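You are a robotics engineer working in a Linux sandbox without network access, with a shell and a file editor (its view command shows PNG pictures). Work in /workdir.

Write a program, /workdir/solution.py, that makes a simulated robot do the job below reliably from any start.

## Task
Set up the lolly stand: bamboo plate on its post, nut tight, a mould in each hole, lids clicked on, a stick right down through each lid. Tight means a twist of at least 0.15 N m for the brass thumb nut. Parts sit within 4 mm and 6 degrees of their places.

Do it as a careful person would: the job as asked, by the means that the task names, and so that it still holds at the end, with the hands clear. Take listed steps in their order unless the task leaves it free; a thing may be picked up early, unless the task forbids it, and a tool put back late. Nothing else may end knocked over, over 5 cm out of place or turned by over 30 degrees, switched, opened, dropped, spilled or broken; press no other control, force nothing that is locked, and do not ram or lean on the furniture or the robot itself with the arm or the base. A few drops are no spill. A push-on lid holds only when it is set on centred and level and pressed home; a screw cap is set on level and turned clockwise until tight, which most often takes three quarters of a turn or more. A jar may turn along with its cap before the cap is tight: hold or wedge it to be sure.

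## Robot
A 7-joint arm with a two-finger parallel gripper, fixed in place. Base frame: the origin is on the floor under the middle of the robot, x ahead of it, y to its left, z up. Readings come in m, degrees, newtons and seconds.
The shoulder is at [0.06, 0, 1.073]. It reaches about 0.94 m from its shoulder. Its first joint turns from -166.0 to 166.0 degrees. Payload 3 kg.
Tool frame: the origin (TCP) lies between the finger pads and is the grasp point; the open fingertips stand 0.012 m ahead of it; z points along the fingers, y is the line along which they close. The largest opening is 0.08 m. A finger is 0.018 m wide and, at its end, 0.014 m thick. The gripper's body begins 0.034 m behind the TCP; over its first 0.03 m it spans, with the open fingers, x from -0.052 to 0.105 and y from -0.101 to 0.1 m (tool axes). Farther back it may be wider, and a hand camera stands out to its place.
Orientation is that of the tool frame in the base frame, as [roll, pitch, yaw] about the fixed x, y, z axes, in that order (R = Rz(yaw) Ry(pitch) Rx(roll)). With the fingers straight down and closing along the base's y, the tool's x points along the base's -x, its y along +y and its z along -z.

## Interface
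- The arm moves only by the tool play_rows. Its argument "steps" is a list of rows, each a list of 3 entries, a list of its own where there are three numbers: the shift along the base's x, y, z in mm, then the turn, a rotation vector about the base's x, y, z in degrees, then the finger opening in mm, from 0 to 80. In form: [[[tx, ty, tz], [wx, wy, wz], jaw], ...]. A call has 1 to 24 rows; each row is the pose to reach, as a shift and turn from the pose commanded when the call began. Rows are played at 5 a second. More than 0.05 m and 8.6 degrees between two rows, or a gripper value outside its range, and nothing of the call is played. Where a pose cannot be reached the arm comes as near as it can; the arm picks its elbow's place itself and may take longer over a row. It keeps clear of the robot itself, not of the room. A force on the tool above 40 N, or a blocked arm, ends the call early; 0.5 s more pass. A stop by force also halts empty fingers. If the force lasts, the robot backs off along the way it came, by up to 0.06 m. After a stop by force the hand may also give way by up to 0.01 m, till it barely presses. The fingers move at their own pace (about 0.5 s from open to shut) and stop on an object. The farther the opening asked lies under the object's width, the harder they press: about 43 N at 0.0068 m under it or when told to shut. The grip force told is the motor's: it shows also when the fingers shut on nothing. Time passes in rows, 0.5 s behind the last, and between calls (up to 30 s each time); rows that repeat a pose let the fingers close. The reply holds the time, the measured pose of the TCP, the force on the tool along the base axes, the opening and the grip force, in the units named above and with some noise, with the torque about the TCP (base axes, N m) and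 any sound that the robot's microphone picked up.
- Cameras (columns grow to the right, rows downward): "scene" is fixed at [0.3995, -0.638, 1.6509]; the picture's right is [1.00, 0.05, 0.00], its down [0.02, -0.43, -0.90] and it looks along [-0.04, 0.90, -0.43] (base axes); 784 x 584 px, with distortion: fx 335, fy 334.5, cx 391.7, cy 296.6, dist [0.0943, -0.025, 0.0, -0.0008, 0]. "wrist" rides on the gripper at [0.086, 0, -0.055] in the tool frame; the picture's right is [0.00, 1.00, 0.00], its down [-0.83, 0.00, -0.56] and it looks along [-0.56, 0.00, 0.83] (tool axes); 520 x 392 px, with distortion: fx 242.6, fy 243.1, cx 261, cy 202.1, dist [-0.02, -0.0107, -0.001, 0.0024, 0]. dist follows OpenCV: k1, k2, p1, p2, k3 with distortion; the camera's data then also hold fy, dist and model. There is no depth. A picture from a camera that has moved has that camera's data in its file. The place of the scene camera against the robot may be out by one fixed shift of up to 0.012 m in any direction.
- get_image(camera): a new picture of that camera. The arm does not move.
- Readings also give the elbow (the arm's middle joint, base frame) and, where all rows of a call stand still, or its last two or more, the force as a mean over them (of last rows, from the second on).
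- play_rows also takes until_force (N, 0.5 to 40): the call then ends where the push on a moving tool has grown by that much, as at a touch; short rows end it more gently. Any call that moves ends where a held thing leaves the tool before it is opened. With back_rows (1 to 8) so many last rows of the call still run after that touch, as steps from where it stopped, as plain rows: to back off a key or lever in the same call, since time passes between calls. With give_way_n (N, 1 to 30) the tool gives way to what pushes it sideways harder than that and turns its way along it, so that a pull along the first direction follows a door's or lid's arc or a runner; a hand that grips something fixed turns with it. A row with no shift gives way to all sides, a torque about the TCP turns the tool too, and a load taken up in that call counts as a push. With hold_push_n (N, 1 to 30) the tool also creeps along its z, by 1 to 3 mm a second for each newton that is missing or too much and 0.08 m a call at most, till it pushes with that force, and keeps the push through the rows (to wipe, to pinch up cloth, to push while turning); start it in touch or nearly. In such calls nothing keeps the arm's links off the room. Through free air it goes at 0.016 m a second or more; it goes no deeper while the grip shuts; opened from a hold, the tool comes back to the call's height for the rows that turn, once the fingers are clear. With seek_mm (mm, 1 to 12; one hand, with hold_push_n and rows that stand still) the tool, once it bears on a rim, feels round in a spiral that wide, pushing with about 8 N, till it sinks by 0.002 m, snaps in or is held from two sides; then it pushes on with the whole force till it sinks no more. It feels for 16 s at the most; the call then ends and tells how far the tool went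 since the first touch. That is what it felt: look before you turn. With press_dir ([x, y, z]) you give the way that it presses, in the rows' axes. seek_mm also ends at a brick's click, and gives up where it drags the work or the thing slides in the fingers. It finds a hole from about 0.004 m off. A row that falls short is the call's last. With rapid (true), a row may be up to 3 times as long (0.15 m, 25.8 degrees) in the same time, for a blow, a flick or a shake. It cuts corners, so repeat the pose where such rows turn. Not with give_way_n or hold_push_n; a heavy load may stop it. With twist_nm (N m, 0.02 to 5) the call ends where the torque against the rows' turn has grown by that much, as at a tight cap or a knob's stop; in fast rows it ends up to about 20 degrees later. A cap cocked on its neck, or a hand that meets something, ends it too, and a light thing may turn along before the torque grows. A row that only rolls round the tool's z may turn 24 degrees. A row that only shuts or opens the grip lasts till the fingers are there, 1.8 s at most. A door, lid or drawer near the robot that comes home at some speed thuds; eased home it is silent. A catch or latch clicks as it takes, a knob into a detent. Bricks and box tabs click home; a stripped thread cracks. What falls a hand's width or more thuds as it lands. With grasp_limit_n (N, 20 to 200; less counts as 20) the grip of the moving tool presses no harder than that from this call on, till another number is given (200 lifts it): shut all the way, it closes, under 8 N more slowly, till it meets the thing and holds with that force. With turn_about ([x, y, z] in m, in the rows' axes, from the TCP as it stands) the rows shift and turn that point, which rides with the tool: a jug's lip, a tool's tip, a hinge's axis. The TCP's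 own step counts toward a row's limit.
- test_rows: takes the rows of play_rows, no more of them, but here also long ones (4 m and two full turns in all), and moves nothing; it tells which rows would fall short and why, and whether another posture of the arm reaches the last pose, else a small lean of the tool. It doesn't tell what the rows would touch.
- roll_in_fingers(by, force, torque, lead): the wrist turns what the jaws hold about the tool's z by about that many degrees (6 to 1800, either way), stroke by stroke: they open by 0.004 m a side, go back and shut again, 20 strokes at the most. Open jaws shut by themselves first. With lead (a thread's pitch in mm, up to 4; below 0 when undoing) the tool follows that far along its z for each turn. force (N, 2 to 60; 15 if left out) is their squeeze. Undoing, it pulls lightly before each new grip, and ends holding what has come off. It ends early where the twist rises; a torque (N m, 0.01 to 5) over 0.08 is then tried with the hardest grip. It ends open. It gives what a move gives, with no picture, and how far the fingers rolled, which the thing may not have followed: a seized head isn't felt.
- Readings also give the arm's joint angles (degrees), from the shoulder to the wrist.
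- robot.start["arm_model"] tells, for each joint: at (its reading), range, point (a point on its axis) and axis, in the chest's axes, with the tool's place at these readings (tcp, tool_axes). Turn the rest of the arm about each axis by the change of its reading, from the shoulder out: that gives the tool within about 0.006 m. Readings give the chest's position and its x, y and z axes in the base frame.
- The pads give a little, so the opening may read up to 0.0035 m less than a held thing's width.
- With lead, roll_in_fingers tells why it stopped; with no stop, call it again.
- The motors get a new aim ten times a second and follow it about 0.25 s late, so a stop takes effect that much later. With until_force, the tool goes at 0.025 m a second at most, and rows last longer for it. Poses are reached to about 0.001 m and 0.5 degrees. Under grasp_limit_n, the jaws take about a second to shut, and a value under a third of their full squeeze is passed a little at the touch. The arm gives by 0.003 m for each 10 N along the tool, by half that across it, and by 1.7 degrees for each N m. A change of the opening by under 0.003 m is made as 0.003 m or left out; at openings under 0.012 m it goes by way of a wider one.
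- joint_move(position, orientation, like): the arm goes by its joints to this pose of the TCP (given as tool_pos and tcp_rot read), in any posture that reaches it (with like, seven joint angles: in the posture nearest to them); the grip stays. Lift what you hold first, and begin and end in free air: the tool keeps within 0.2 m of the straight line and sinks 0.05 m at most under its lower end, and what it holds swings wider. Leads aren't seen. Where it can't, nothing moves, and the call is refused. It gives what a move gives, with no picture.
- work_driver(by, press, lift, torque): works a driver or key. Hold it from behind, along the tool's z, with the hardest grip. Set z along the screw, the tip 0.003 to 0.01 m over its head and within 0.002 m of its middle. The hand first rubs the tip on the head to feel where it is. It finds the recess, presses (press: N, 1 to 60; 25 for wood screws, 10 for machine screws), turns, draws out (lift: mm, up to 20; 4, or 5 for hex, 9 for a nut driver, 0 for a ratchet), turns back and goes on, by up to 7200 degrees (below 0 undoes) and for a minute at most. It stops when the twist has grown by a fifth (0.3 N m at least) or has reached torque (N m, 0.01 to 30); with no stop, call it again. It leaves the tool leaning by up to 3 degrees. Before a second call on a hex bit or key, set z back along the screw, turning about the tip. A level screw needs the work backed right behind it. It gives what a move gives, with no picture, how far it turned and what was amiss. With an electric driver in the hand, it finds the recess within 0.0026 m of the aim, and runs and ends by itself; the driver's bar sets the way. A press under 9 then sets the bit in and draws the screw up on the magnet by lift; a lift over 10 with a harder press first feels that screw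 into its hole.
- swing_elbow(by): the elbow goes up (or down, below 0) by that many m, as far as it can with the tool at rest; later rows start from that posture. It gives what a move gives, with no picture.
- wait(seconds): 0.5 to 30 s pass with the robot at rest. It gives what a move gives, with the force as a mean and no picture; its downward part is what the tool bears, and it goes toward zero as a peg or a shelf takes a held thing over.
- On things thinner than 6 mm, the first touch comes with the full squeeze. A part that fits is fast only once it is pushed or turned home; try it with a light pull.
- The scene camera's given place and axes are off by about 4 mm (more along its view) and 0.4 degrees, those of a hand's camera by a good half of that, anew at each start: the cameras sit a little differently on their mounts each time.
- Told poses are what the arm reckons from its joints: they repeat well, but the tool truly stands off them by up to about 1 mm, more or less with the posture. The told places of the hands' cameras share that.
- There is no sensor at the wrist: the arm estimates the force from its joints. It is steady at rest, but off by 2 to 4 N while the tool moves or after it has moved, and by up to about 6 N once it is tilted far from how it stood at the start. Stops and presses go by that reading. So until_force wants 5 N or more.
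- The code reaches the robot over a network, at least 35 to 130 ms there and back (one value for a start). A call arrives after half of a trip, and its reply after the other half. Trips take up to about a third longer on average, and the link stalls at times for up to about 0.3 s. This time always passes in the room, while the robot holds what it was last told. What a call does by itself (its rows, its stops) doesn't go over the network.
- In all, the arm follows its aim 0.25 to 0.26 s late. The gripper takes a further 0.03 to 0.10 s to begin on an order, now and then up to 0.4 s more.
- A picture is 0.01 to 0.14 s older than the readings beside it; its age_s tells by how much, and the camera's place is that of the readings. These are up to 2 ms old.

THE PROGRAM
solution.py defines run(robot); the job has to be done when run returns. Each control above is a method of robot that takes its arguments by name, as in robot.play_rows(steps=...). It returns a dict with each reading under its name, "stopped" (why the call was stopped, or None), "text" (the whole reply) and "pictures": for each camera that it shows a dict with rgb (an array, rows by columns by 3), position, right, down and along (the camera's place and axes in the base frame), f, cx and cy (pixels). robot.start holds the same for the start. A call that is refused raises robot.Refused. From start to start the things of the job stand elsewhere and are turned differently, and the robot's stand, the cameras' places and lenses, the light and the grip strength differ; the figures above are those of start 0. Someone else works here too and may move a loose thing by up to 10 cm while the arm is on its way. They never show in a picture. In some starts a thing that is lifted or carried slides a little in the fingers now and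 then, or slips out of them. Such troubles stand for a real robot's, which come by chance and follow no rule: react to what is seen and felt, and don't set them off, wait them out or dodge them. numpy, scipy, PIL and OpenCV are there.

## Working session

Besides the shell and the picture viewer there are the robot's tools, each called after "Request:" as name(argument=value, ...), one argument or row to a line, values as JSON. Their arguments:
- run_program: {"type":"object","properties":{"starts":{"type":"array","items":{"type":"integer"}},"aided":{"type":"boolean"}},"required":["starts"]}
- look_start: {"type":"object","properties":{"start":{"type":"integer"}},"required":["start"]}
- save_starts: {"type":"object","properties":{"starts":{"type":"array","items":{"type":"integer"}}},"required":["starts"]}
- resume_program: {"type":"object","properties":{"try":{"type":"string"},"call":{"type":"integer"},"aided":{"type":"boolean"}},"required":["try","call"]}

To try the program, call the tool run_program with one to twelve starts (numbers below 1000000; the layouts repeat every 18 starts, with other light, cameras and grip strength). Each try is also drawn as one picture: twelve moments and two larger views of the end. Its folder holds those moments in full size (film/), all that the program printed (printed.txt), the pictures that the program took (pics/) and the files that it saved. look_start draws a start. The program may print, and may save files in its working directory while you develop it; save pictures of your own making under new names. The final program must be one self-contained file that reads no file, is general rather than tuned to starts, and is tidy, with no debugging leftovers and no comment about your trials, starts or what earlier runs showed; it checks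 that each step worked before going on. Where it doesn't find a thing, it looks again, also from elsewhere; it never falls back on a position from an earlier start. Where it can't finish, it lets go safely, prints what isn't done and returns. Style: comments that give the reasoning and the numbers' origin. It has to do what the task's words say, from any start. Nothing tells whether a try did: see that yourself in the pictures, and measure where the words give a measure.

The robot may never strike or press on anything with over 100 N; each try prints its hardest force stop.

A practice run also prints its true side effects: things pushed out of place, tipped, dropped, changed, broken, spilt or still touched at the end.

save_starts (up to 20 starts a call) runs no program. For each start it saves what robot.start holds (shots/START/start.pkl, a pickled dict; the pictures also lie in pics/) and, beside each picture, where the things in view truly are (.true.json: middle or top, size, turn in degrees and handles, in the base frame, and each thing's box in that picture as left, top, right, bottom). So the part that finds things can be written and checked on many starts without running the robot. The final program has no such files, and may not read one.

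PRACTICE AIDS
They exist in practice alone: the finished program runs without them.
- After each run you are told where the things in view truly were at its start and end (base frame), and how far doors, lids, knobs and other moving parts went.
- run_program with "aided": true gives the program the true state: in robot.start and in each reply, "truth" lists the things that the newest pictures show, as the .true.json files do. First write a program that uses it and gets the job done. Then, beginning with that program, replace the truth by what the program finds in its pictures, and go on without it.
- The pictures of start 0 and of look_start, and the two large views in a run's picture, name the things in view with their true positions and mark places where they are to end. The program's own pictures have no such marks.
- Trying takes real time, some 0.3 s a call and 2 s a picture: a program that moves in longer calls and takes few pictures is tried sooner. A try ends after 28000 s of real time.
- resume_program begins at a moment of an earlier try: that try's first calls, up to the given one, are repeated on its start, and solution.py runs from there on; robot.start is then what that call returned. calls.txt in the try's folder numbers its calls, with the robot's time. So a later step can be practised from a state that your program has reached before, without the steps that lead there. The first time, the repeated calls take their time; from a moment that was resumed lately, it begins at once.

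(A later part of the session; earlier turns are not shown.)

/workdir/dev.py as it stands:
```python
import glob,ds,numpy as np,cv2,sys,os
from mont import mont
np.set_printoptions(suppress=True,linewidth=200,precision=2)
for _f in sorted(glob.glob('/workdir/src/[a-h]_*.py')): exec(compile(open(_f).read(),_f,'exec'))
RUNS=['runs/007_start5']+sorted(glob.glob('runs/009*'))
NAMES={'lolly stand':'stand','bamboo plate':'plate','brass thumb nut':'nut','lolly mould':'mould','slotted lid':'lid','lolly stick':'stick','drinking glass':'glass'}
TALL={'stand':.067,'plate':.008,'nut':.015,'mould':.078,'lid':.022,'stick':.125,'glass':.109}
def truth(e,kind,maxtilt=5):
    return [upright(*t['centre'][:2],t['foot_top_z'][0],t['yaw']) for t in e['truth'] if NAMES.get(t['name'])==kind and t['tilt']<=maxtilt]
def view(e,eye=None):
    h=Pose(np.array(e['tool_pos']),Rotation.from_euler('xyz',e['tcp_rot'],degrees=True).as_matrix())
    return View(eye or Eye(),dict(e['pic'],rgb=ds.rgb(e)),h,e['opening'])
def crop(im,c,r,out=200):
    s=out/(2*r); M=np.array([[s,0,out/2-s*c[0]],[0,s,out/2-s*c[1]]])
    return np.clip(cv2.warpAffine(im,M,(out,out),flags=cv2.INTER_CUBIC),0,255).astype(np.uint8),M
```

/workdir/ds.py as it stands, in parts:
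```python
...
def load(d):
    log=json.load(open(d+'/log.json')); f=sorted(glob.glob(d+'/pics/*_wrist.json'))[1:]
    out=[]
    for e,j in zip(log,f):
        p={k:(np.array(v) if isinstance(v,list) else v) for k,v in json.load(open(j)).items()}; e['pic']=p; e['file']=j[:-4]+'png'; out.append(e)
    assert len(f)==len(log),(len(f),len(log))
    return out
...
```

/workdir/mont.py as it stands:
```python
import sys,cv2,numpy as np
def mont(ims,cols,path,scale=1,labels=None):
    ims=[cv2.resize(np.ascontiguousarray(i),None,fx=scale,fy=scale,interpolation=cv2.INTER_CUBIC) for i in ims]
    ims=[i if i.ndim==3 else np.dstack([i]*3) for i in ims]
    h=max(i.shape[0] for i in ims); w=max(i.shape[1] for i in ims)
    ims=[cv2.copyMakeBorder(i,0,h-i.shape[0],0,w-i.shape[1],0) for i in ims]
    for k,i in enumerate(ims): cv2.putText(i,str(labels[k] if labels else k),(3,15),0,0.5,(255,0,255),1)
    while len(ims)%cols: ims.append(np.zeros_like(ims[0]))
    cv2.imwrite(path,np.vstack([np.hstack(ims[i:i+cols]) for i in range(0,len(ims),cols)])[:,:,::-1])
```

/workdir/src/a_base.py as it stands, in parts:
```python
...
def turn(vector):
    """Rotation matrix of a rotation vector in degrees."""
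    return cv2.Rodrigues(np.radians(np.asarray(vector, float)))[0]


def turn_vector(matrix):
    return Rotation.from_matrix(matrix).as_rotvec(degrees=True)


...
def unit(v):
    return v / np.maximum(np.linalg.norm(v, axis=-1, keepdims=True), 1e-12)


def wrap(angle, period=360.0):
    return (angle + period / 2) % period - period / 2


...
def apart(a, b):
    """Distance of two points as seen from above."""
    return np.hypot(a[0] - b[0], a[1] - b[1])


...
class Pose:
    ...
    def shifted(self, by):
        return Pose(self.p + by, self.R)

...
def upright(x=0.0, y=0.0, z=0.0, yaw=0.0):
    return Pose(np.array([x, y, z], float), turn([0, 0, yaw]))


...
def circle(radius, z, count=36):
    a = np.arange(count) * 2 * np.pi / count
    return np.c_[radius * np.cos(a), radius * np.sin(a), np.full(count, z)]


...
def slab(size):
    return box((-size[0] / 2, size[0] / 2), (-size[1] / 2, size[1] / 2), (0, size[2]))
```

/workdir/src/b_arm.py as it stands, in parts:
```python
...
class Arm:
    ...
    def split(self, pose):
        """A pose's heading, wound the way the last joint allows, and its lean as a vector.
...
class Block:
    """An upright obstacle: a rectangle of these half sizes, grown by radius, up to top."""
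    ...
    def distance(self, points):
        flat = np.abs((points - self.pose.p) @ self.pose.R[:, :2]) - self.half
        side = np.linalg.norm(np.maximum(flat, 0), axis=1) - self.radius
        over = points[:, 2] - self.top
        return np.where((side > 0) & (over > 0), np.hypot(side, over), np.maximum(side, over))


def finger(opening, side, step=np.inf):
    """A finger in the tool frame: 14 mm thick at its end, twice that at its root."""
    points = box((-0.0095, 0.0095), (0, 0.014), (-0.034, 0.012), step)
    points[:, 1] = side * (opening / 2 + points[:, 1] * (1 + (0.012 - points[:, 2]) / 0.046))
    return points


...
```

View /workdir/v/m.png

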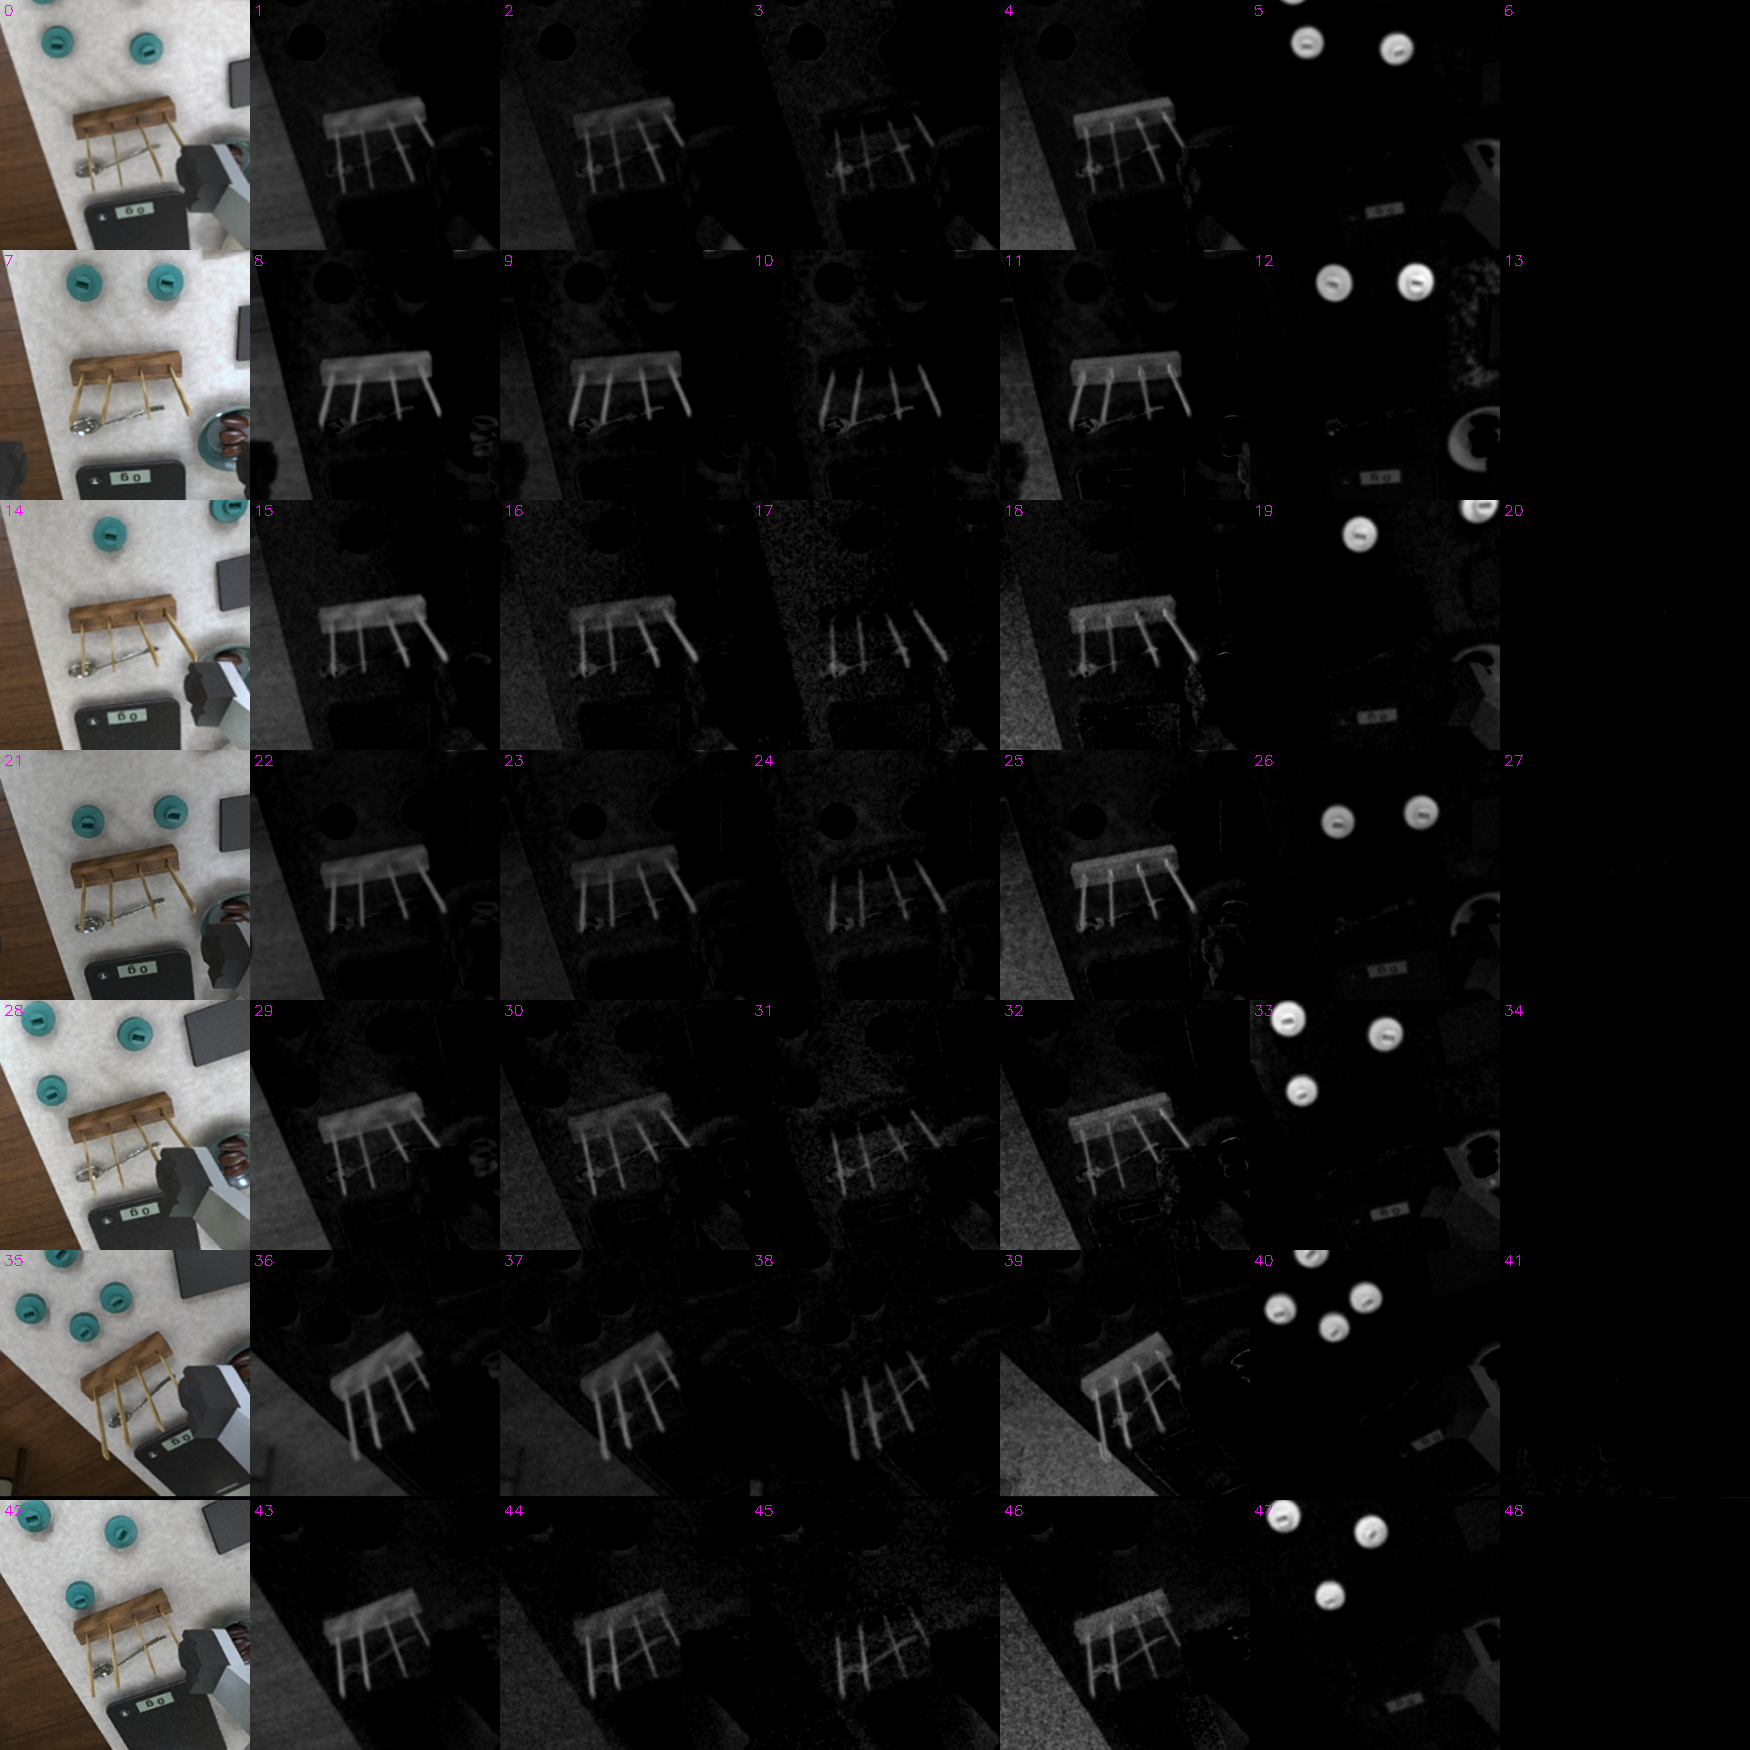

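```bash
cd /workdir && cat > src/c_view.py <<'E'
# ---------------------------------------------------------------------------- pictures
# Colour differences that are zero on grey, so that shadows and steel leave no edge in them,
# each with the slope per pixel below which an edge counts as grain.
TINTS = {
    "straw": (lambda r, g, b: np.maximum(np.minimum(1.3 * g - 0.3 * r, r) - b, 0), 0.010),
    "brown": (lambda r, g, b: np.maximum(r - b, 0), 0.012),
    "brass": (lambda r, g, b: np.maximum(np.minimum(g, 0.8 * r) - 1.6 * b, 0), 0.012),
    "teal": (lambda r, g, b: np.maximum(g - r, 0), 0.010),
    "dark": (lambda r, g, b: 1 - (r + g + b) / 3, 0.012),
}


def sample(image, pixels, how=cv2.INTER_LINEAR):
    """The image's values at these places; zero outside of it."""
    places = pixels.reshape(-1, pixels.shape[-2], 2).astype(np.float32)
    return cv2.remap(image, places, None, how).reshape(pixels.shape[:-1] + image.shape[2:])


def slopes(image, blur):
    smooth = cv2.GaussianBlur(image, (0, 0), blur)
    return np.dstack([cv2.Scharr(smooth, -1, 1, 0), cv2.Scharr(smooth, -1, 0, 1)]) / 32


class Eye:
    """The wrist camera's true place against the told one; all its pictures share it."""
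    mount = upright()


class View:
    """One wrist picture with the hand's pose, its opening and what it holds."""

    def __init__(self, eye, picture, hand, opening, held=None):
        self.eye, self.hand, self.opening, self.held = eye, hand, opening, held
        self.rgb = self.balanced(np.asarray(picture["rgb"], np.float32))
        axes = np.c_[picture["right"], picture["down"], picture["along"]]
        self.told = Pose(np.array(picture["position"]), Rotation.from_matrix(axes).as_matrix())
        self.focal = np.array([picture["f"], picture.get("fy", picture["f"])])
        self.centre = np.array([picture["cx"], picture["cy"]])
        self.distortion = np.array(picture.get("dist", np.zeros(5)), float)
        self.tints, self.edges = {}, {}

    @staticmethod
    def balanced(rgb):
        """Makes the pale worktop grey; a well exposed one (level 190) then has the value 1."""
        pixels = cv2.blur(rgb, (5, 5))[::4, ::4].reshape(-1, 3)
        low, high = pixels.min(1), pixels.max(1)
        pale = pixels[(low > 0.68 * high) & (high < 250)
                      & (low >= min(110, np.percentile(low, 80)))]
        white = np.median(pale, axis=0) if len(pale) else np.ones(3, np.float32)
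        return rgb * (white.mean() / white / 190)

    def tint(self, name):
        if name not in self.tints:
            self.tints[name] = TINTS[name][0](*np.moveaxis(self.rgb, 2, 0))
        return self.tints[name]

    def slope(self, name):
        if name not in self.edges:
            self.edges[name] = slopes(self.tint(name), 0.7)
        return self.edges[name]

    @property
    def camera(self):
        return self.told @ self.eye.mount

    def project(self, points):
        camera = self.camera
        local = (points - camera.p) @ camera.R
        x, y = np.moveaxis(local[..., :2] / np.maximum(local[..., 2:], 0.005), -1, 0)
        # The lens formula folds back far outside the picture, so it is frozen there.
        u, v = np.clip(x, -1.3, 1.3), np.clip(y, -1.3, 1.3)
        k1, k2, p1, p2, k3 = self.distortion
        r = u * u + v * v
        scale = 1 + r * (k1 + r * (k2 + r * k3))
        return self.centre + self.focal * np.stack(
            [x * scale + 2 * p1 * u * v + p2 * (r + 2 * u * u),
             y * scale + 2 * p2 * u * v + p1 * (r + 2 * v * v)], -1)

    def masked(self, mask, bodies):
        """The mask without the convex bodies and a margin of three pixels round them."""
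        mask = mask.copy()
        for body in bodies:
            cv2.fillConvexPoly(mask, cv2.convexHull(np.int32(self.project(body).round())), 0)
        return cv2.erode(mask, np.ones((7, 7)), borderType=cv2.BORDER_CONSTANT, borderValue=0)

    @cached_property
    def past_hand(self):
        """One where the hand is not in the way. Its body may show in the lowest tenth."""
        mask = np.ones(self.rgb.shape[:2], np.float32)
        mask[int(0.9 * len(mask)):] = 0
        return self.masked(mask, [self.hand(finger(self.opening, side)) for side in (1, -1)])

    @cached_property
    def past_load(self):
        """One where neither the hand nor what it holds is in the way."""
        if self.held is None:
            return self.past_hand
        pose = self.hand @ self.held.pose
        return self.masked(self.past_hand, [pose(c.points) for c in self.held.shape.solids])
E
python - <<'E'
from dev import *
ims=[]
L=ds.load('runs/009_start15')
for i in [2,8,14,44,68,72]:
    v=view(L[i]); im=np.clip(v.rgb*190,0,255).astype(np.uint8); c,_=cv2.findContours(v.past_hand.astype(np.uint8),1,1); cv2.drawContours(im,c,-1,(255,0,0),1); ims.append(im[200:])
mont(ims,2,'v/m.png',1.7)
E
```

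```text
(no output)
```

View /workdir/v/m.png

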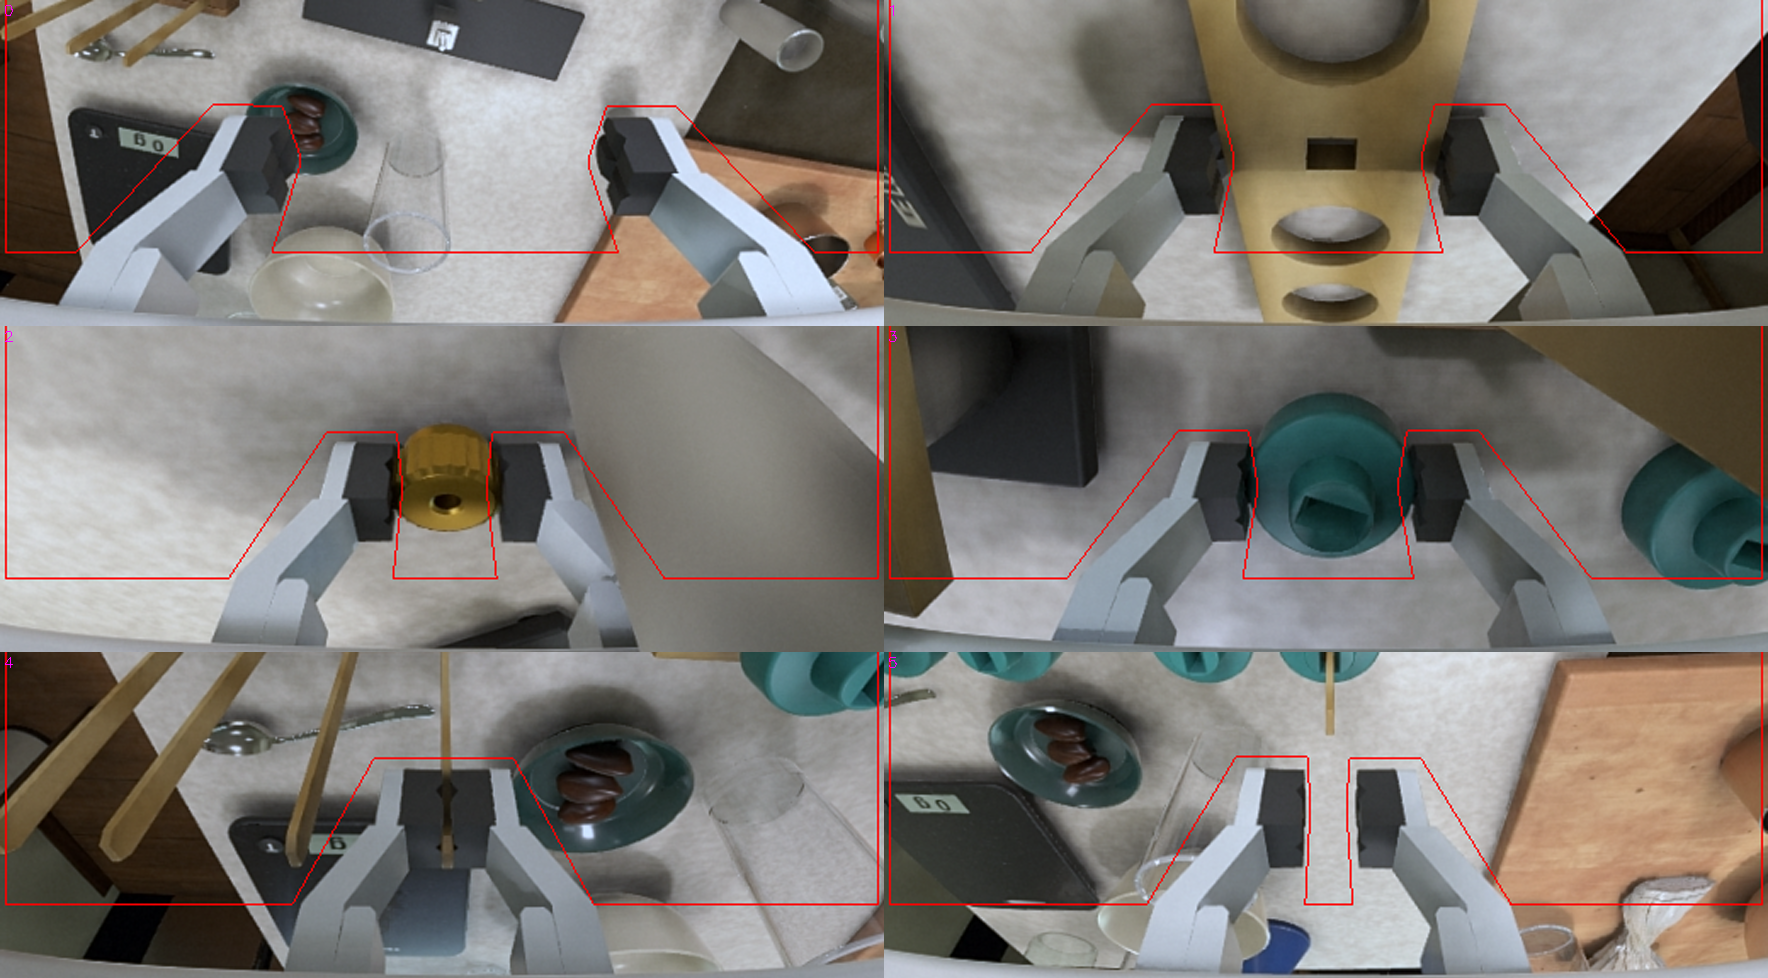

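```bash
cd /workdir && cat > src/d_things.py <<'E'
# ---------------------------------------------------------------------------- the things
@dataclass(eq=False)
class Contour:
    """A convex outline. Inside there is more of the tint (sign 1), less (-1) or either (0).

    It is that of a "solid", of a flat "mark", or the upper edge of an "outer" or "inner"
    wall, which is sharp only where the wall faces away from the camera.
    """
    points: np.ndarray
    tint: str
    sign: int = 1
    role: str = "solid"


@dataclass(eq=False)
class Shape:
    contours: list
    height: float
    blocks: list            # (top, radius, half sizes) of the room it takes when upright
    count: int = 1

    @property
    def solids(self):
        return [c for c in self.contours if c.role in ("solid", "outer")]

    @cached_property
    def points(self):
        return np.vstack([c.points for c in self.contours])


def lathed(*profile):
    return np.vstack([circle(radius, z) for radius, z in profile])


def face(length, width, z):
    return np.array([[x * length / 2, y * width / 2, z] for x in (-1, 1) for y in (-1, 1)])


def block_of(size):
    return size[2], 0.0, (size[0] / 2, size[1] / 2)


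SHAPES = {
    "stand": Shape([Contour(face(*BASE), "dark", 1, "outer")], STUD_TOP,
                   [block_of(BASE), block_of((POST_WIDTH, POST_WIDTH, SHOULDER)),
                    (STUD_TOP, 0.006)]),
    "plate": Shape([Contour(face(*PLATE), "straw", 1, "outer")]
                   + [Contour(circle(HOLE_RADIUS, PLATE[2]) + [x, 0, 0], "straw", -1, "inner")
                      for x in HOLES], PLATE[2], [block_of(PLATE)]),
    "nut": Shape([Contour(lathed((0.0117, 0), (0.0132, 0.0015), (0.0132, 0.0135),
                                 (0.0117, NUT_HEIGHT)), "brass"),
                  Contour(circle(0.0034, 0.0145), "dark", 1, "mark")],
                 NUT_HEIGHT, [(NUT_HEIGHT, NUT_RADIUS)]),
    "mould": Shape([Contour(lathed((0.011, 0), (0.0145, 0.008), (0.0165, 0.025),
                                   (MOULD_RADIUS, 0.045), (MOULD_RADIUS, 0.0775)), "dark", 0),
                    Contour(circle(0.0153, MOULD_HEIGHT), "dark", 1, "mark")],
                   MOULD_HEIGHT, [(MOULD_HEIGHT, MOULD_RADIUS)], 4),
    "lid": Shape([Contour(lathed((LID_RADIUS, 0), (LID_RADIUS, 0.012)), "teal"),
                  Contour(lathed((0.010, 0.012), (0.0092, LID_HEIGHT)), "teal"),
                  Contour(face(0.015, 0.007, LID_HEIGHT), "dark", 0, "mark")],
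                 LID_HEIGHT, [(0.013, LID_RADIUS), (LID_HEIGHT, 0.010)], 4),
    "stick": Shape([Contour(slab(STICK), "straw")], STICK[2], [block_of(STICK)], 4),
    "rack": Shape([Contour(slab(RACK), "brown")], RACK[2], [block_of(RACK)]),
    "glass": Shape([Contour(circle(GLASS_RADIUS, GLASS_HEIGHT), "dark", 0, "mark")],
                   GLASS_HEIGHT, [(GLASS_HEIGHT, GLASS_RADIUS)]),
}


@dataclass(eq=False)
class Thing:
    kind: str
    pose: Pose
    support: float = 0.0        # the share of its outline that was last found in the pictures

    @property
    def shape(self):
        return SHAPES[self.kind]

    @property
    def middle(self):
        return self.pose(UP * self.shape.height / 2)

    @property
    def blocks(self):
        if self.pose.lean < 4:
            return [Block(self.pose, self.pose.p[2] + top, *size) for top, *size in self.shape.blocks]
        # A thing that leans or lies is covered by a row of posts along its axis.
        radius = np.linalg.norm(self.shape.points[:, :2], axis=1).max()
        spine = self.pose(np.outer(np.linspace(0, self.shape.height, 12), UP))
        return [Block(upright(*p), p[2] + radius, radius) for p in spine]
E
cat > src/e_fit.py <<'E'
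# ---------------------------------------------------------------------------- measuring
def polygon_points(flat, points, spacing, most=120):
    """Evenly spaced points on the hull of flat, as blends of points, with their way along it."""
    order = cv2.convexHull(np.float32(flat), returnPoints=False).ravel()
    after = np.roll(order, -1)
    lengths = np.linalg.norm(flat[after] - flat[order], axis=1)
    ends = np.cumsum(lengths)
    count = int(np.clip(ends[-1] / spacing, 8, most))
    at = (np.arange(count) + 0.5) * ends[-1] / count
    side = np.searchsorted(ends, at)
    way = points[after[side]] - points[order[side]]
    left = (ends[side] - at) / np.maximum(lengths[side], 1e-9)
    return points[after[side]] - left[:, None] * way, unit(way)


def agreement(slope, normals, contour):
    """From 1, for a clear edge of the contour's kind across these normals, down to -1."""
    power = (slope ** 2).sum(-1)
    along = (slope * normals).sum(-1)
    total = power + TINTS[contour.tint][1] ** 2
    if contour.sign:
        return contour.sign * (along / np.sqrt(total)) ** 3
    return (2 * along ** 2 - power) / total


class Trace:
    """The visible points of one contour of a thing in one view."""

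    def __init__(self, view, thing, contour, blocks, mask):
        self.view, self.contour = view, contour
        pose = thing.pose
        points, way = polygon_points(view.project(pose(contour.points)), contour.points, 2.5)
        world = pose(points)
        pixels = view.project(world)
        along = unit(view.project(pose(points + 1e-4 * way)) - pixels)
        normals = np.c_[along[:, 1], -along[:, 0]]
        sight = unit(view.camera.p - world)
        seen = sample(mask, pixels) > 0.99
        if contour.role == "solid":
            for other in thing.shape.solids:
                if other is not contour:
                    hull = cv2.convexHull(np.float32(view.project(pose(other.points))))
                    seen &= [cv2.pointPolygonTest(hull, tuple(p), True) < -0.5 for p in pixels]
        else:
            seen &= sight @ pose.R[:, 2] > 0.2
            facing = (np.cross(pose.R[:, 2], way @ pose.R.T) * sight).sum(1)
            seen &= {"mark": True, "outer": facing < 0.02, "inner": facing > -0.02}[contour.role]
        rays = world[:, None] + sight[:, None] * np.arange(0.004, 0.16, 0.004)[:, None]
        for block in blocks:
            if block.top > world[:, 2].min() + 0.002 and apart(block.pose.p, pose.p) < 0.25:
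                inside = block.distance(rays.reshape(-1, 3)) < 0.0015
                seen &= ~inside.reshape(len(rays), -1).any(1) | (world[:, 2] > block.top - 0.002)
        self.points, self.pixels, self.normals = points[seen], pixels[seen], normals[seen]

    def slopes_at(self, offsets):
        places = self.pixels + offsets[:, None, None] * self.normals
        return sample(self.view.slope(self.contour.tint), places, cv2.INTER_CUBIC)

    def score(self, shifts):
        """How well the picture agrees with the trace, shifted as a whole by each of these."""
        slope = sample(self.view.slope(self.contour.tint), self.pixels + shifts[:, None])
        return agreement(slope, self.normals, self.contour).sum(1)

    def confirmed(self):
        near = self.slopes_at(np.array([-0.7, 0.0, 0.7]))
        return agreement(near, self.normals, self.contour).max(0) > 0.6

    def edges(self, reach):
        """The clearest edge within reach pixels of each point: its place and its weight."""
        offsets = np.arange(-reach - 1, reach + 1.1, 0.5)
        slope = self.slopes_at(offsets)
        rise = (slope * self.normals).sum(-1)
        rise = -self.contour.sign * rise if self.contour.sign else np.abs(rise)
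        peak = (rise[2:-2] >= rise[1:-3]) & (rise[2:-2] > rise[3:-1])
        near = np.exp(-(offsets[2:-2, None] / reach) ** 2)
        best = 2 + np.argmax(peak * near * np.maximum(rise[2:-2], 0), axis=0)
        each = np.arange(len(best))
        before, top, after = (rise[best + k, each] for k in (-2, 0, 2))
        vertex = np.clip((after - before) / np.maximum(4 * top - 2 * (before + after), 1e-6), -1, 1)
        weight = agreement(slope[best, each], self.normals, self.contour) * peak[best - 2, each]
        return self.pixels + (offsets[best] + vertex)[:, None] * self.normals, np.maximum(weight, 0)


def traces_of(thing, view, blocks=(), in_hand=False):
    mask = view.past_hand if in_hand else view.past_load
    found = [Trace(view, thing, contour, blocks, mask) for contour in thing.shape.contours]
    return [trace for trace in found if len(trace.points)]


def freedom(shift, spin=(0, 0, 0), axes=np.eye(3)):
    """The motions that a fit may use, one a row: as far as expected along and about the axes."""
    rows = np.diag(np.r_[shift, spin]) @ np.kron(np.eye(2), axes.T)
    return rows[rows.any(1)]


def moved(pose, motion, pivot):
    spin = turn(motion[3:])
    return Pose(pivot + motion[:3] + spin @ (pose.p - pivot), spin @ pose.R)


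def least_misfit(misfit, weights, start, tolerance):
    """Gauss-Newton with Cauchy weights. The unknowns are in units of what was expected."""
    q = start
    for _ in range(3):
        now = misfit(q)
        change = np.array([(misfit(q + 0.01 * step) - now) / 0.01 for step in np.eye(len(q))])
        weighted = change * weights / (1 + (now / tolerance) ** 2)
        q = q - np.linalg.solve(weighted @ change.T + np.eye(len(q)), weighted @ now + q)
    return q


def fit(thing, views, motions, blocks=(), search=10, in_hand=False, eye=None):
    """The thing, moved till its outlines lie on the edges in the pictures.

    It may be up to search pixels off at first. With eye, the camera's mounting is fitted too.
    """
    mounting = freedom([0.003] * 3, [0.3] * 3) if eye else np.zeros((0, 6))   # data sheet
    mount = eye.mount if eye else None

    def placed(q):
        if eye:
            eye.mount = moved(mount, q[len(motions):] @ mounting, mount.p)
        return Thing(thing.kind, moved(thing.pose, q[:len(motions)] @ motions, thing.middle))

    def misfit(q):
        pose = placed(q).pose
        return np.concatenate([((t.view.project(pose(t.points)) - pixels) * t.normals).sum(1)
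                               for t, pixels, _ in matches])

    q = np.zeros(len(motions) + len(mounting))
    shifts = np.mgrid[-search:search + 1, -search:search + 1].reshape(2, -1).T
    for reach in (None, 4.0, 2.5, 1.5):
        matches = []
        for view in views:
            traces = traces_of(placed(q), view, blocks, in_hand)
            if reach:
                matches += [(t, *t.edges(reach)) for t in traces]
            elif traces:
                near = 1 - 0.15 * np.linalg.norm(shifts, axis=1) / max(search, 1)
                best = shifts[np.argmax(near * sum(t.score(shifts) for t in traces))]
                matches += [(t, t.pixels + best, np.ones(len(t.pixels))) for t in traces]
        if not matches:
            return Thing(thing.kind, thing.pose)
        q = least_misfit(misfit, np.concatenate([m[2] for m in matches]), q, (reach or 12) / 3)
    result = placed(q)
    hits = [hit for view in views for t in traces_of(result, view, blocks, in_hand)
            for hit in t.confirmed()]
    result.support = sum(hits) / max(len(hits), 20)     # a few points prove nothing
    return result
E
sed -i 's/return contour.sign \* (along/return -contour.sign * (along/' src/e_fit.py
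cat >> dev.py <<'E'
def overlay(v,things,c=None,r=None,out=300,in_hand=False,blocks=()):
    P=v.project(np.vstack([t.pose(t.shape.points) for t in things])); P=np.clip(P,0,[520,392])
    if c is None: c=(P.min(0)+P.max(0))/2; r=np.ptp(P,axis=0).max()/2+6
    im,M=crop(v.rgb*190,c,r,out)
    for t in things:
        for tr in traces_of(t,v,blocks,in_hand):
            for p,ok in zip(tr.pixels,tr.confirmed()): cv2.circle(im,tuple(np.int32((M@np.r_[p,1]).round())),1,(0,0,255) if ok else (255,0,0),-1)
    return im
FLAT=freedom([.004,.004,0],[0,0,3])
def calibrated(L):
    eye=Eye(); C=[e for e in L if e['tag']=='calib']; V=[view(e,eye) for e in C]
    t=Thing('plate',truth(C[0],'plate')[0])
    for k in range(2): t=fit(t,V,FLAT,eye=eye)
    return eye,t,V
E
python - <<'E'
from dev import *
import time
ims=[]
for d in RUNS:
    L=ds.load(d); t0=time.time(); eye,t,V=calibrated(L); q=truth(L[4],'plate')[0]
    print(d,eye.mount.p*1000,turn_vector(eye.mount.R),(t.pose.p-q.p)*1000,round(wrap(t.pose.yaw-q.yaw),2),round(t.support,2),round(time.time()-t0,2))
    for e in L[:9]:
        v=view(e,eye); f=fit(t,[v],FLAT); print('    ',e['tag'],(f.pose.p-t.pose.p)[:2]*1000,round(f.pose.yaw-t.pose.yaw,2),round(f.support,2),end='')
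    print()
mont([overlay(v,[t],out=600) for v in V],3,'v/m.png')
E
```

```text
runs/007_start5 [-0.68 -0.96 -2.67] [0.25 0.15 0.11] [-1.39  0.69  0.  ] -0.25 1.0 0.3
     start [0.36 1.75] -0.13 1.0     survey [-0.53  1.04] 0.07 1.0     survey [-0.12  0.19] 0.02 1.0     survey [-1.29  0.05] -0.04 1.0     calib [0.01 0.04] 0.0 1.0     calib [ 0.04 -0.08] -0.03 1.0     calib [-0.03  0.02] 0.03 1.0     plate pre [ 0.29 -0.05] -0.04 1.0     plate grip [0.86 0.07] 0.07 1.0
runs/009_start1 [-2.88  0.73 -0.26] [0.01 0.2  0.19] [ 0.5  -0.44  0.  ] 0.02 1.0 0.29
     start [0.25 0.84] 0.02 0.99     survey [-0.05  0.97] 0.03 1.0     survey [-0.11  0.69] 0.02 1.0     survey [-1.06 -0.06] -0.13 0.99     calib [ 0.12 -0.03] 0.01 1.0     calib [-0.11 -0.04] 0.02 0.99     calib [0.01 0.15] -0.03 0.99     plate pre [0.3  0.47] 0.03 1.0     plate grip [0.25 0.57] 0.03 1.0
runs/009_start10 [ 1.13  2.95 -5.83] [-0.3  -0.13 -0.13] [-0.45 -0.26  0.  ] 0.44 1.0 0.29
     start [-0.41 -0.89] -0.74 0.5     survey [ 0.2  -0.87] -0.02 1.0     survey [ 0.49 -0.51] 0.01 0.99     survey [0.53 0.5 ] -0.05 1.0     calib [-0.16  0.02] 0.04 1.0     calib [0.12 0.09] -0.07 0.99     calib [ 0.01 -0.19] 0.05 0.99     plate pre [-0.23 -0.28] -0.05 1.0     plate grip [-0.23 -0.27] -0.11 1.0
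runs/009_start15 [-0.5   0.09 -4.3 ] [-0.19 -0.09 -0.05] [-0.78 -0.61  0.  ] 0.03 1.0 0.28
     start [-0.82 -0.36] -0.03 1.0     survey [-0.63 -0.2 ] -0.01 1.0     survey [ 0.21 -0.07] 0.02 0.99     survey [0.08 0.14] -0.0 1.0     calib [-0.   -0.05] -0.0 1.0     calib [-0.1   0.09] -0.03 0.99     calib [ 0.06 -0.03] 0.03 1.0     plate pre [ 0.08 -0.04] -0.02 1.0     plate grip [0.27 0.62] 0.04 1.0
runs/009_start17 [1.66 0.08 0.41] [0.12 0.22 0.1 ] [ 0.34 -0.14  0.  ] -0.39 0.99 0.29
     start [0.59 0.89] 0.54 0.97     survey [-0.58 -0.45] -0.03 1.0     survey [ 0.27 -0.1 ] 0.01 0.98     survey [0.92 0.2 ] -0.05 1.0     calib [-0.05 -0.  ] 0.08 0.99     calib [0.04 0.13] -0.07 0.99     calib [ 0.   -0.07] -0.01 0.99     plate pre [ 0.12 -0.09] -0.02 1.0     plate grip [-0.18  0.13] -0.02 1.0
runs/009_start2 [-1.6  -0.33  4.17] [0.   0.04 0.05] [-0.01  0.23  0.  ] 0.27 0.99 0.29
     start [-0.6   0.08] -0.04 1.0     survey [-0.69 -0.18] -0.04 0.99     survey [-0.19  0.29] 0.06 0.99     survey [-0.69  0.4 ] 0.04 1.0     calib [0.1  0.03] -0.03 0.99     calib [-0.08 -0.07] -0.0 0.99     calib [-0.03  0.08] 0.03 0.99     plate pre [-0.31  0.15] 0.01 1.0     plate grip [-0.35 -0.45] 0.1 0.99
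runs/009_start3 [ 0.91 -0.27 -7.98] [ 0.39 -0.08 -0.08] [0.15 0.4  0.  ] 0.09 1.0 0.29
     start [-1.26 -2.13] 0.1 1.0     survey [-0.07 -1.11] -0.06 1.0     survey [-0.14 -0.55] -0.04 1.0     survey [-0.29 -0.5 ] -0.01 1.0     calib [-0.07  0.12] -0.01 1.0     calib [ 0.12 -0.01] -0.06 0.99     calib [-0.11 -0.11] 0.08 0.99     plate pre [-0.2   0.18] -0.05 1.0     plate grip [-0.77  0.33] -0.14 1.0
```

View /workdir/v/m.png

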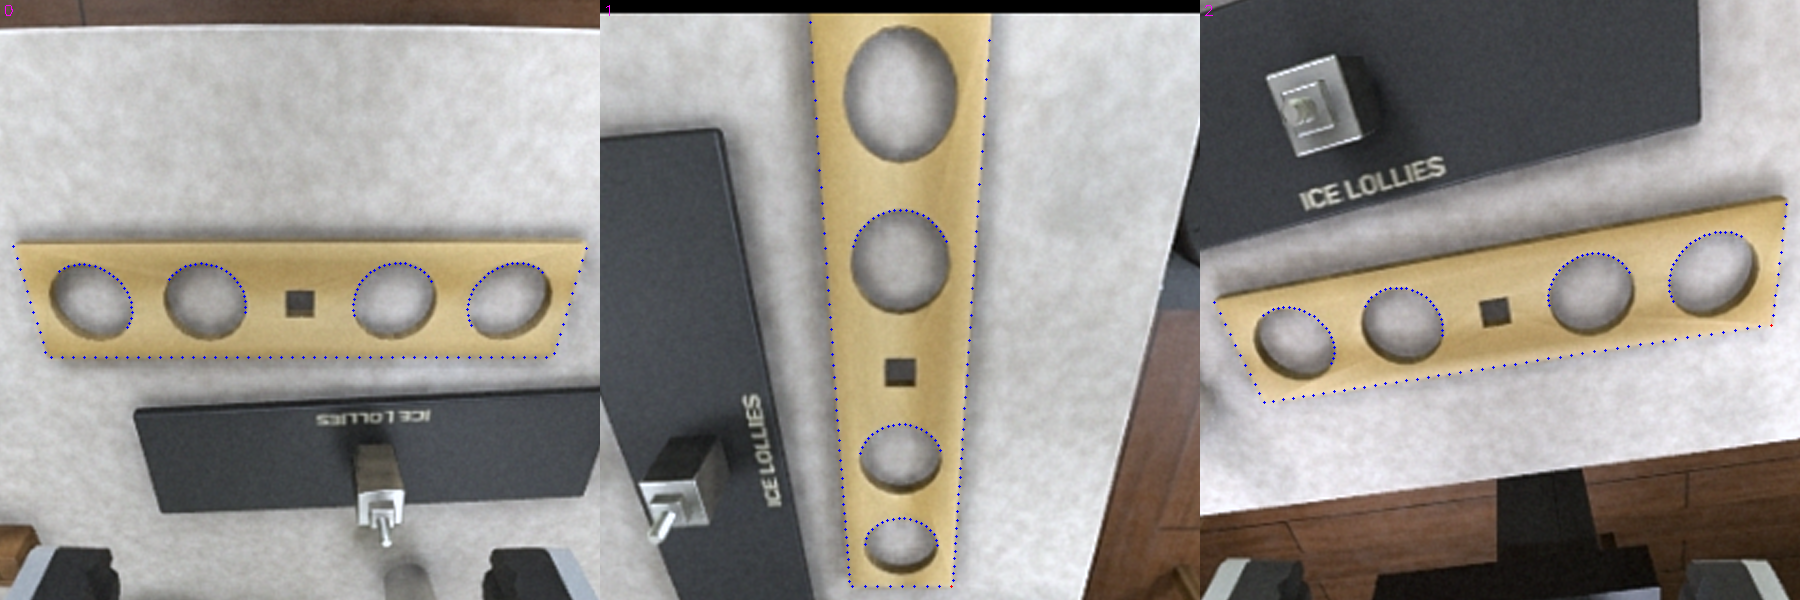

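```bash
cd /workdir && sed -i 's/mounting = freedom(\[0.003\] \* 3, \[0.3\] \* 3) if eye else np.zeros((0, 6))   # data sheet/mounting = freedom([0.003, 0.003, 0.006], [0.3] * 3) if eye else np.zeros((0, 6))/' src/e_fit.py && cat > t1.py <<'E'
from dev import *
rng=np.random.default_rng(0)
res={}; ims=[]
for d in RUNS:
    L=ds.load(d); eye,t,V=calibrated(L); n={}
    for e in L:
        if e['tag'] in('calib','survey') and L.index(e)<7: kind='stand'
        elif e['tag'].endswith('pre'): kind=e['tag'].split()[0]
        elif e['tag'].endswith('placed'): kind=e['tag'].split()[0]
        else: continue
        v=view(e,eye); T=truth(e,kind)
        if not T: continue
        q=min(T,key=lambda q:apart(q.p,v.hand.p))
        if kind!='stand' and apart(q.p,v.hand.p)>.05: continue
        B=[b for k in TALL for o in truth(e,k) if not(k==kind and apart(o.p,q.p)<.002) for b in Thing(k,o).blocks]
        t=fit(Thing(kind,q.shifted(np.r_[rng.normal(0,.002,2),0])),[v],FLAT,B)
        res.setdefault(kind+' '+e['tag'].split()[-1],[]).append(np.r_[(v.hand.R.T@(t.pose.p-q.p))[:2]*1000,wrap(t.pose.yaw-q.yaw),t.support])
        n[kind]=n.get(kind,0)+1
        if d in RUNS[1:4] and kind!='plate' and n[kind] in ((1,2) if kind!='stand' else (2,4)): ims.append(overlay(v,[t],blocks=B))
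for k,v in res.items(): v=np.array(v); print(k,len(v),'mean',v.mean(0),'sd',v.std(0),'max',np.abs(v).max(0)[:3],'minsup',np.sort(v[:,3])[:3])
mont(ims,6,'v/m.png')
E
python t1.py
```

```text
stand survey 21 mean [1.03 0.35 0.25 0.95] sd [0.82 1.6  0.25 0.05] max [2.45 3.95 0.58] minsup [0.86 0.86 0.88]
stand calib 21 mean [0.9  0.56 0.22 0.79] sd [1.14 0.98 0.27 0.34] max [3.15 2.13 0.54] minsup [0.   0.   0.05]
plate pre 7 mean [-0.2   0.17  0.01  1.  ] sd [0.49 0.61 0.26 0.  ] max [1.03 0.93 0.41] minsup [1. 1. 1.]
plate placed 7 mean [-0.3   0.19  0.01  0.99] sd [0.54 0.34 0.24 0.  ] max [1.17 0.78 0.44] minsup [0.98 0.98 0.98]
nut pre 8 mean [0.27 0.28 0.02 0.63] sd [1.19 0.58 0.39 0.03] max [2.76 1.03 0.98] minsup [0.58 0.61 0.62]
nut placed 7 mean [-0.79  0.16  0.22  0.86] sd [1.02 0.7  0.66 0.07] max [2.35 1.24 1.59] minsup [0.71 0.83 0.84]
mould pre 28 mean [-0.23  0.06 -0.25  0.82] sd [0.72 0.96 0.69 0.07] max [1.29 3.15 2.44] minsup [0.65 0.71 0.71]
mould placed 25 mean [-0.27  0.02  0.06  0.92] sd [0.78 0.7  0.53 0.06] max [1.5  2.06 1.54] minsup [0.69 0.83 0.88]
lid pre 28 mean [-0.54  0.1   0.47  0.99] sd [0.53 0.56 1.42 0.01] max [1.66 1.23 2.96] minsup [0.97 0.98 0.98]
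lid placed 28 mean [-0.9   0.06  0.14  0.98] sd [0.59 0.46 1.37 0.02] max [2.41 1.04 2.93] minsup [0.9  0.92 0.95]
stick pre 30 mean [-0.31 -0.08  0.21  0.69] sd [2.9  1.16 1.19 0.07] max [9.84 2.77 2.61] minsup [0.51 0.58 0.59]
stick placed 22 mean [ 1.37 -0.07  0.61  0.9 ] sd [0.52 0.81 1.29 0.03] max [2.3  1.82 2.46] minsup [0.83 0.87 0.87]
```

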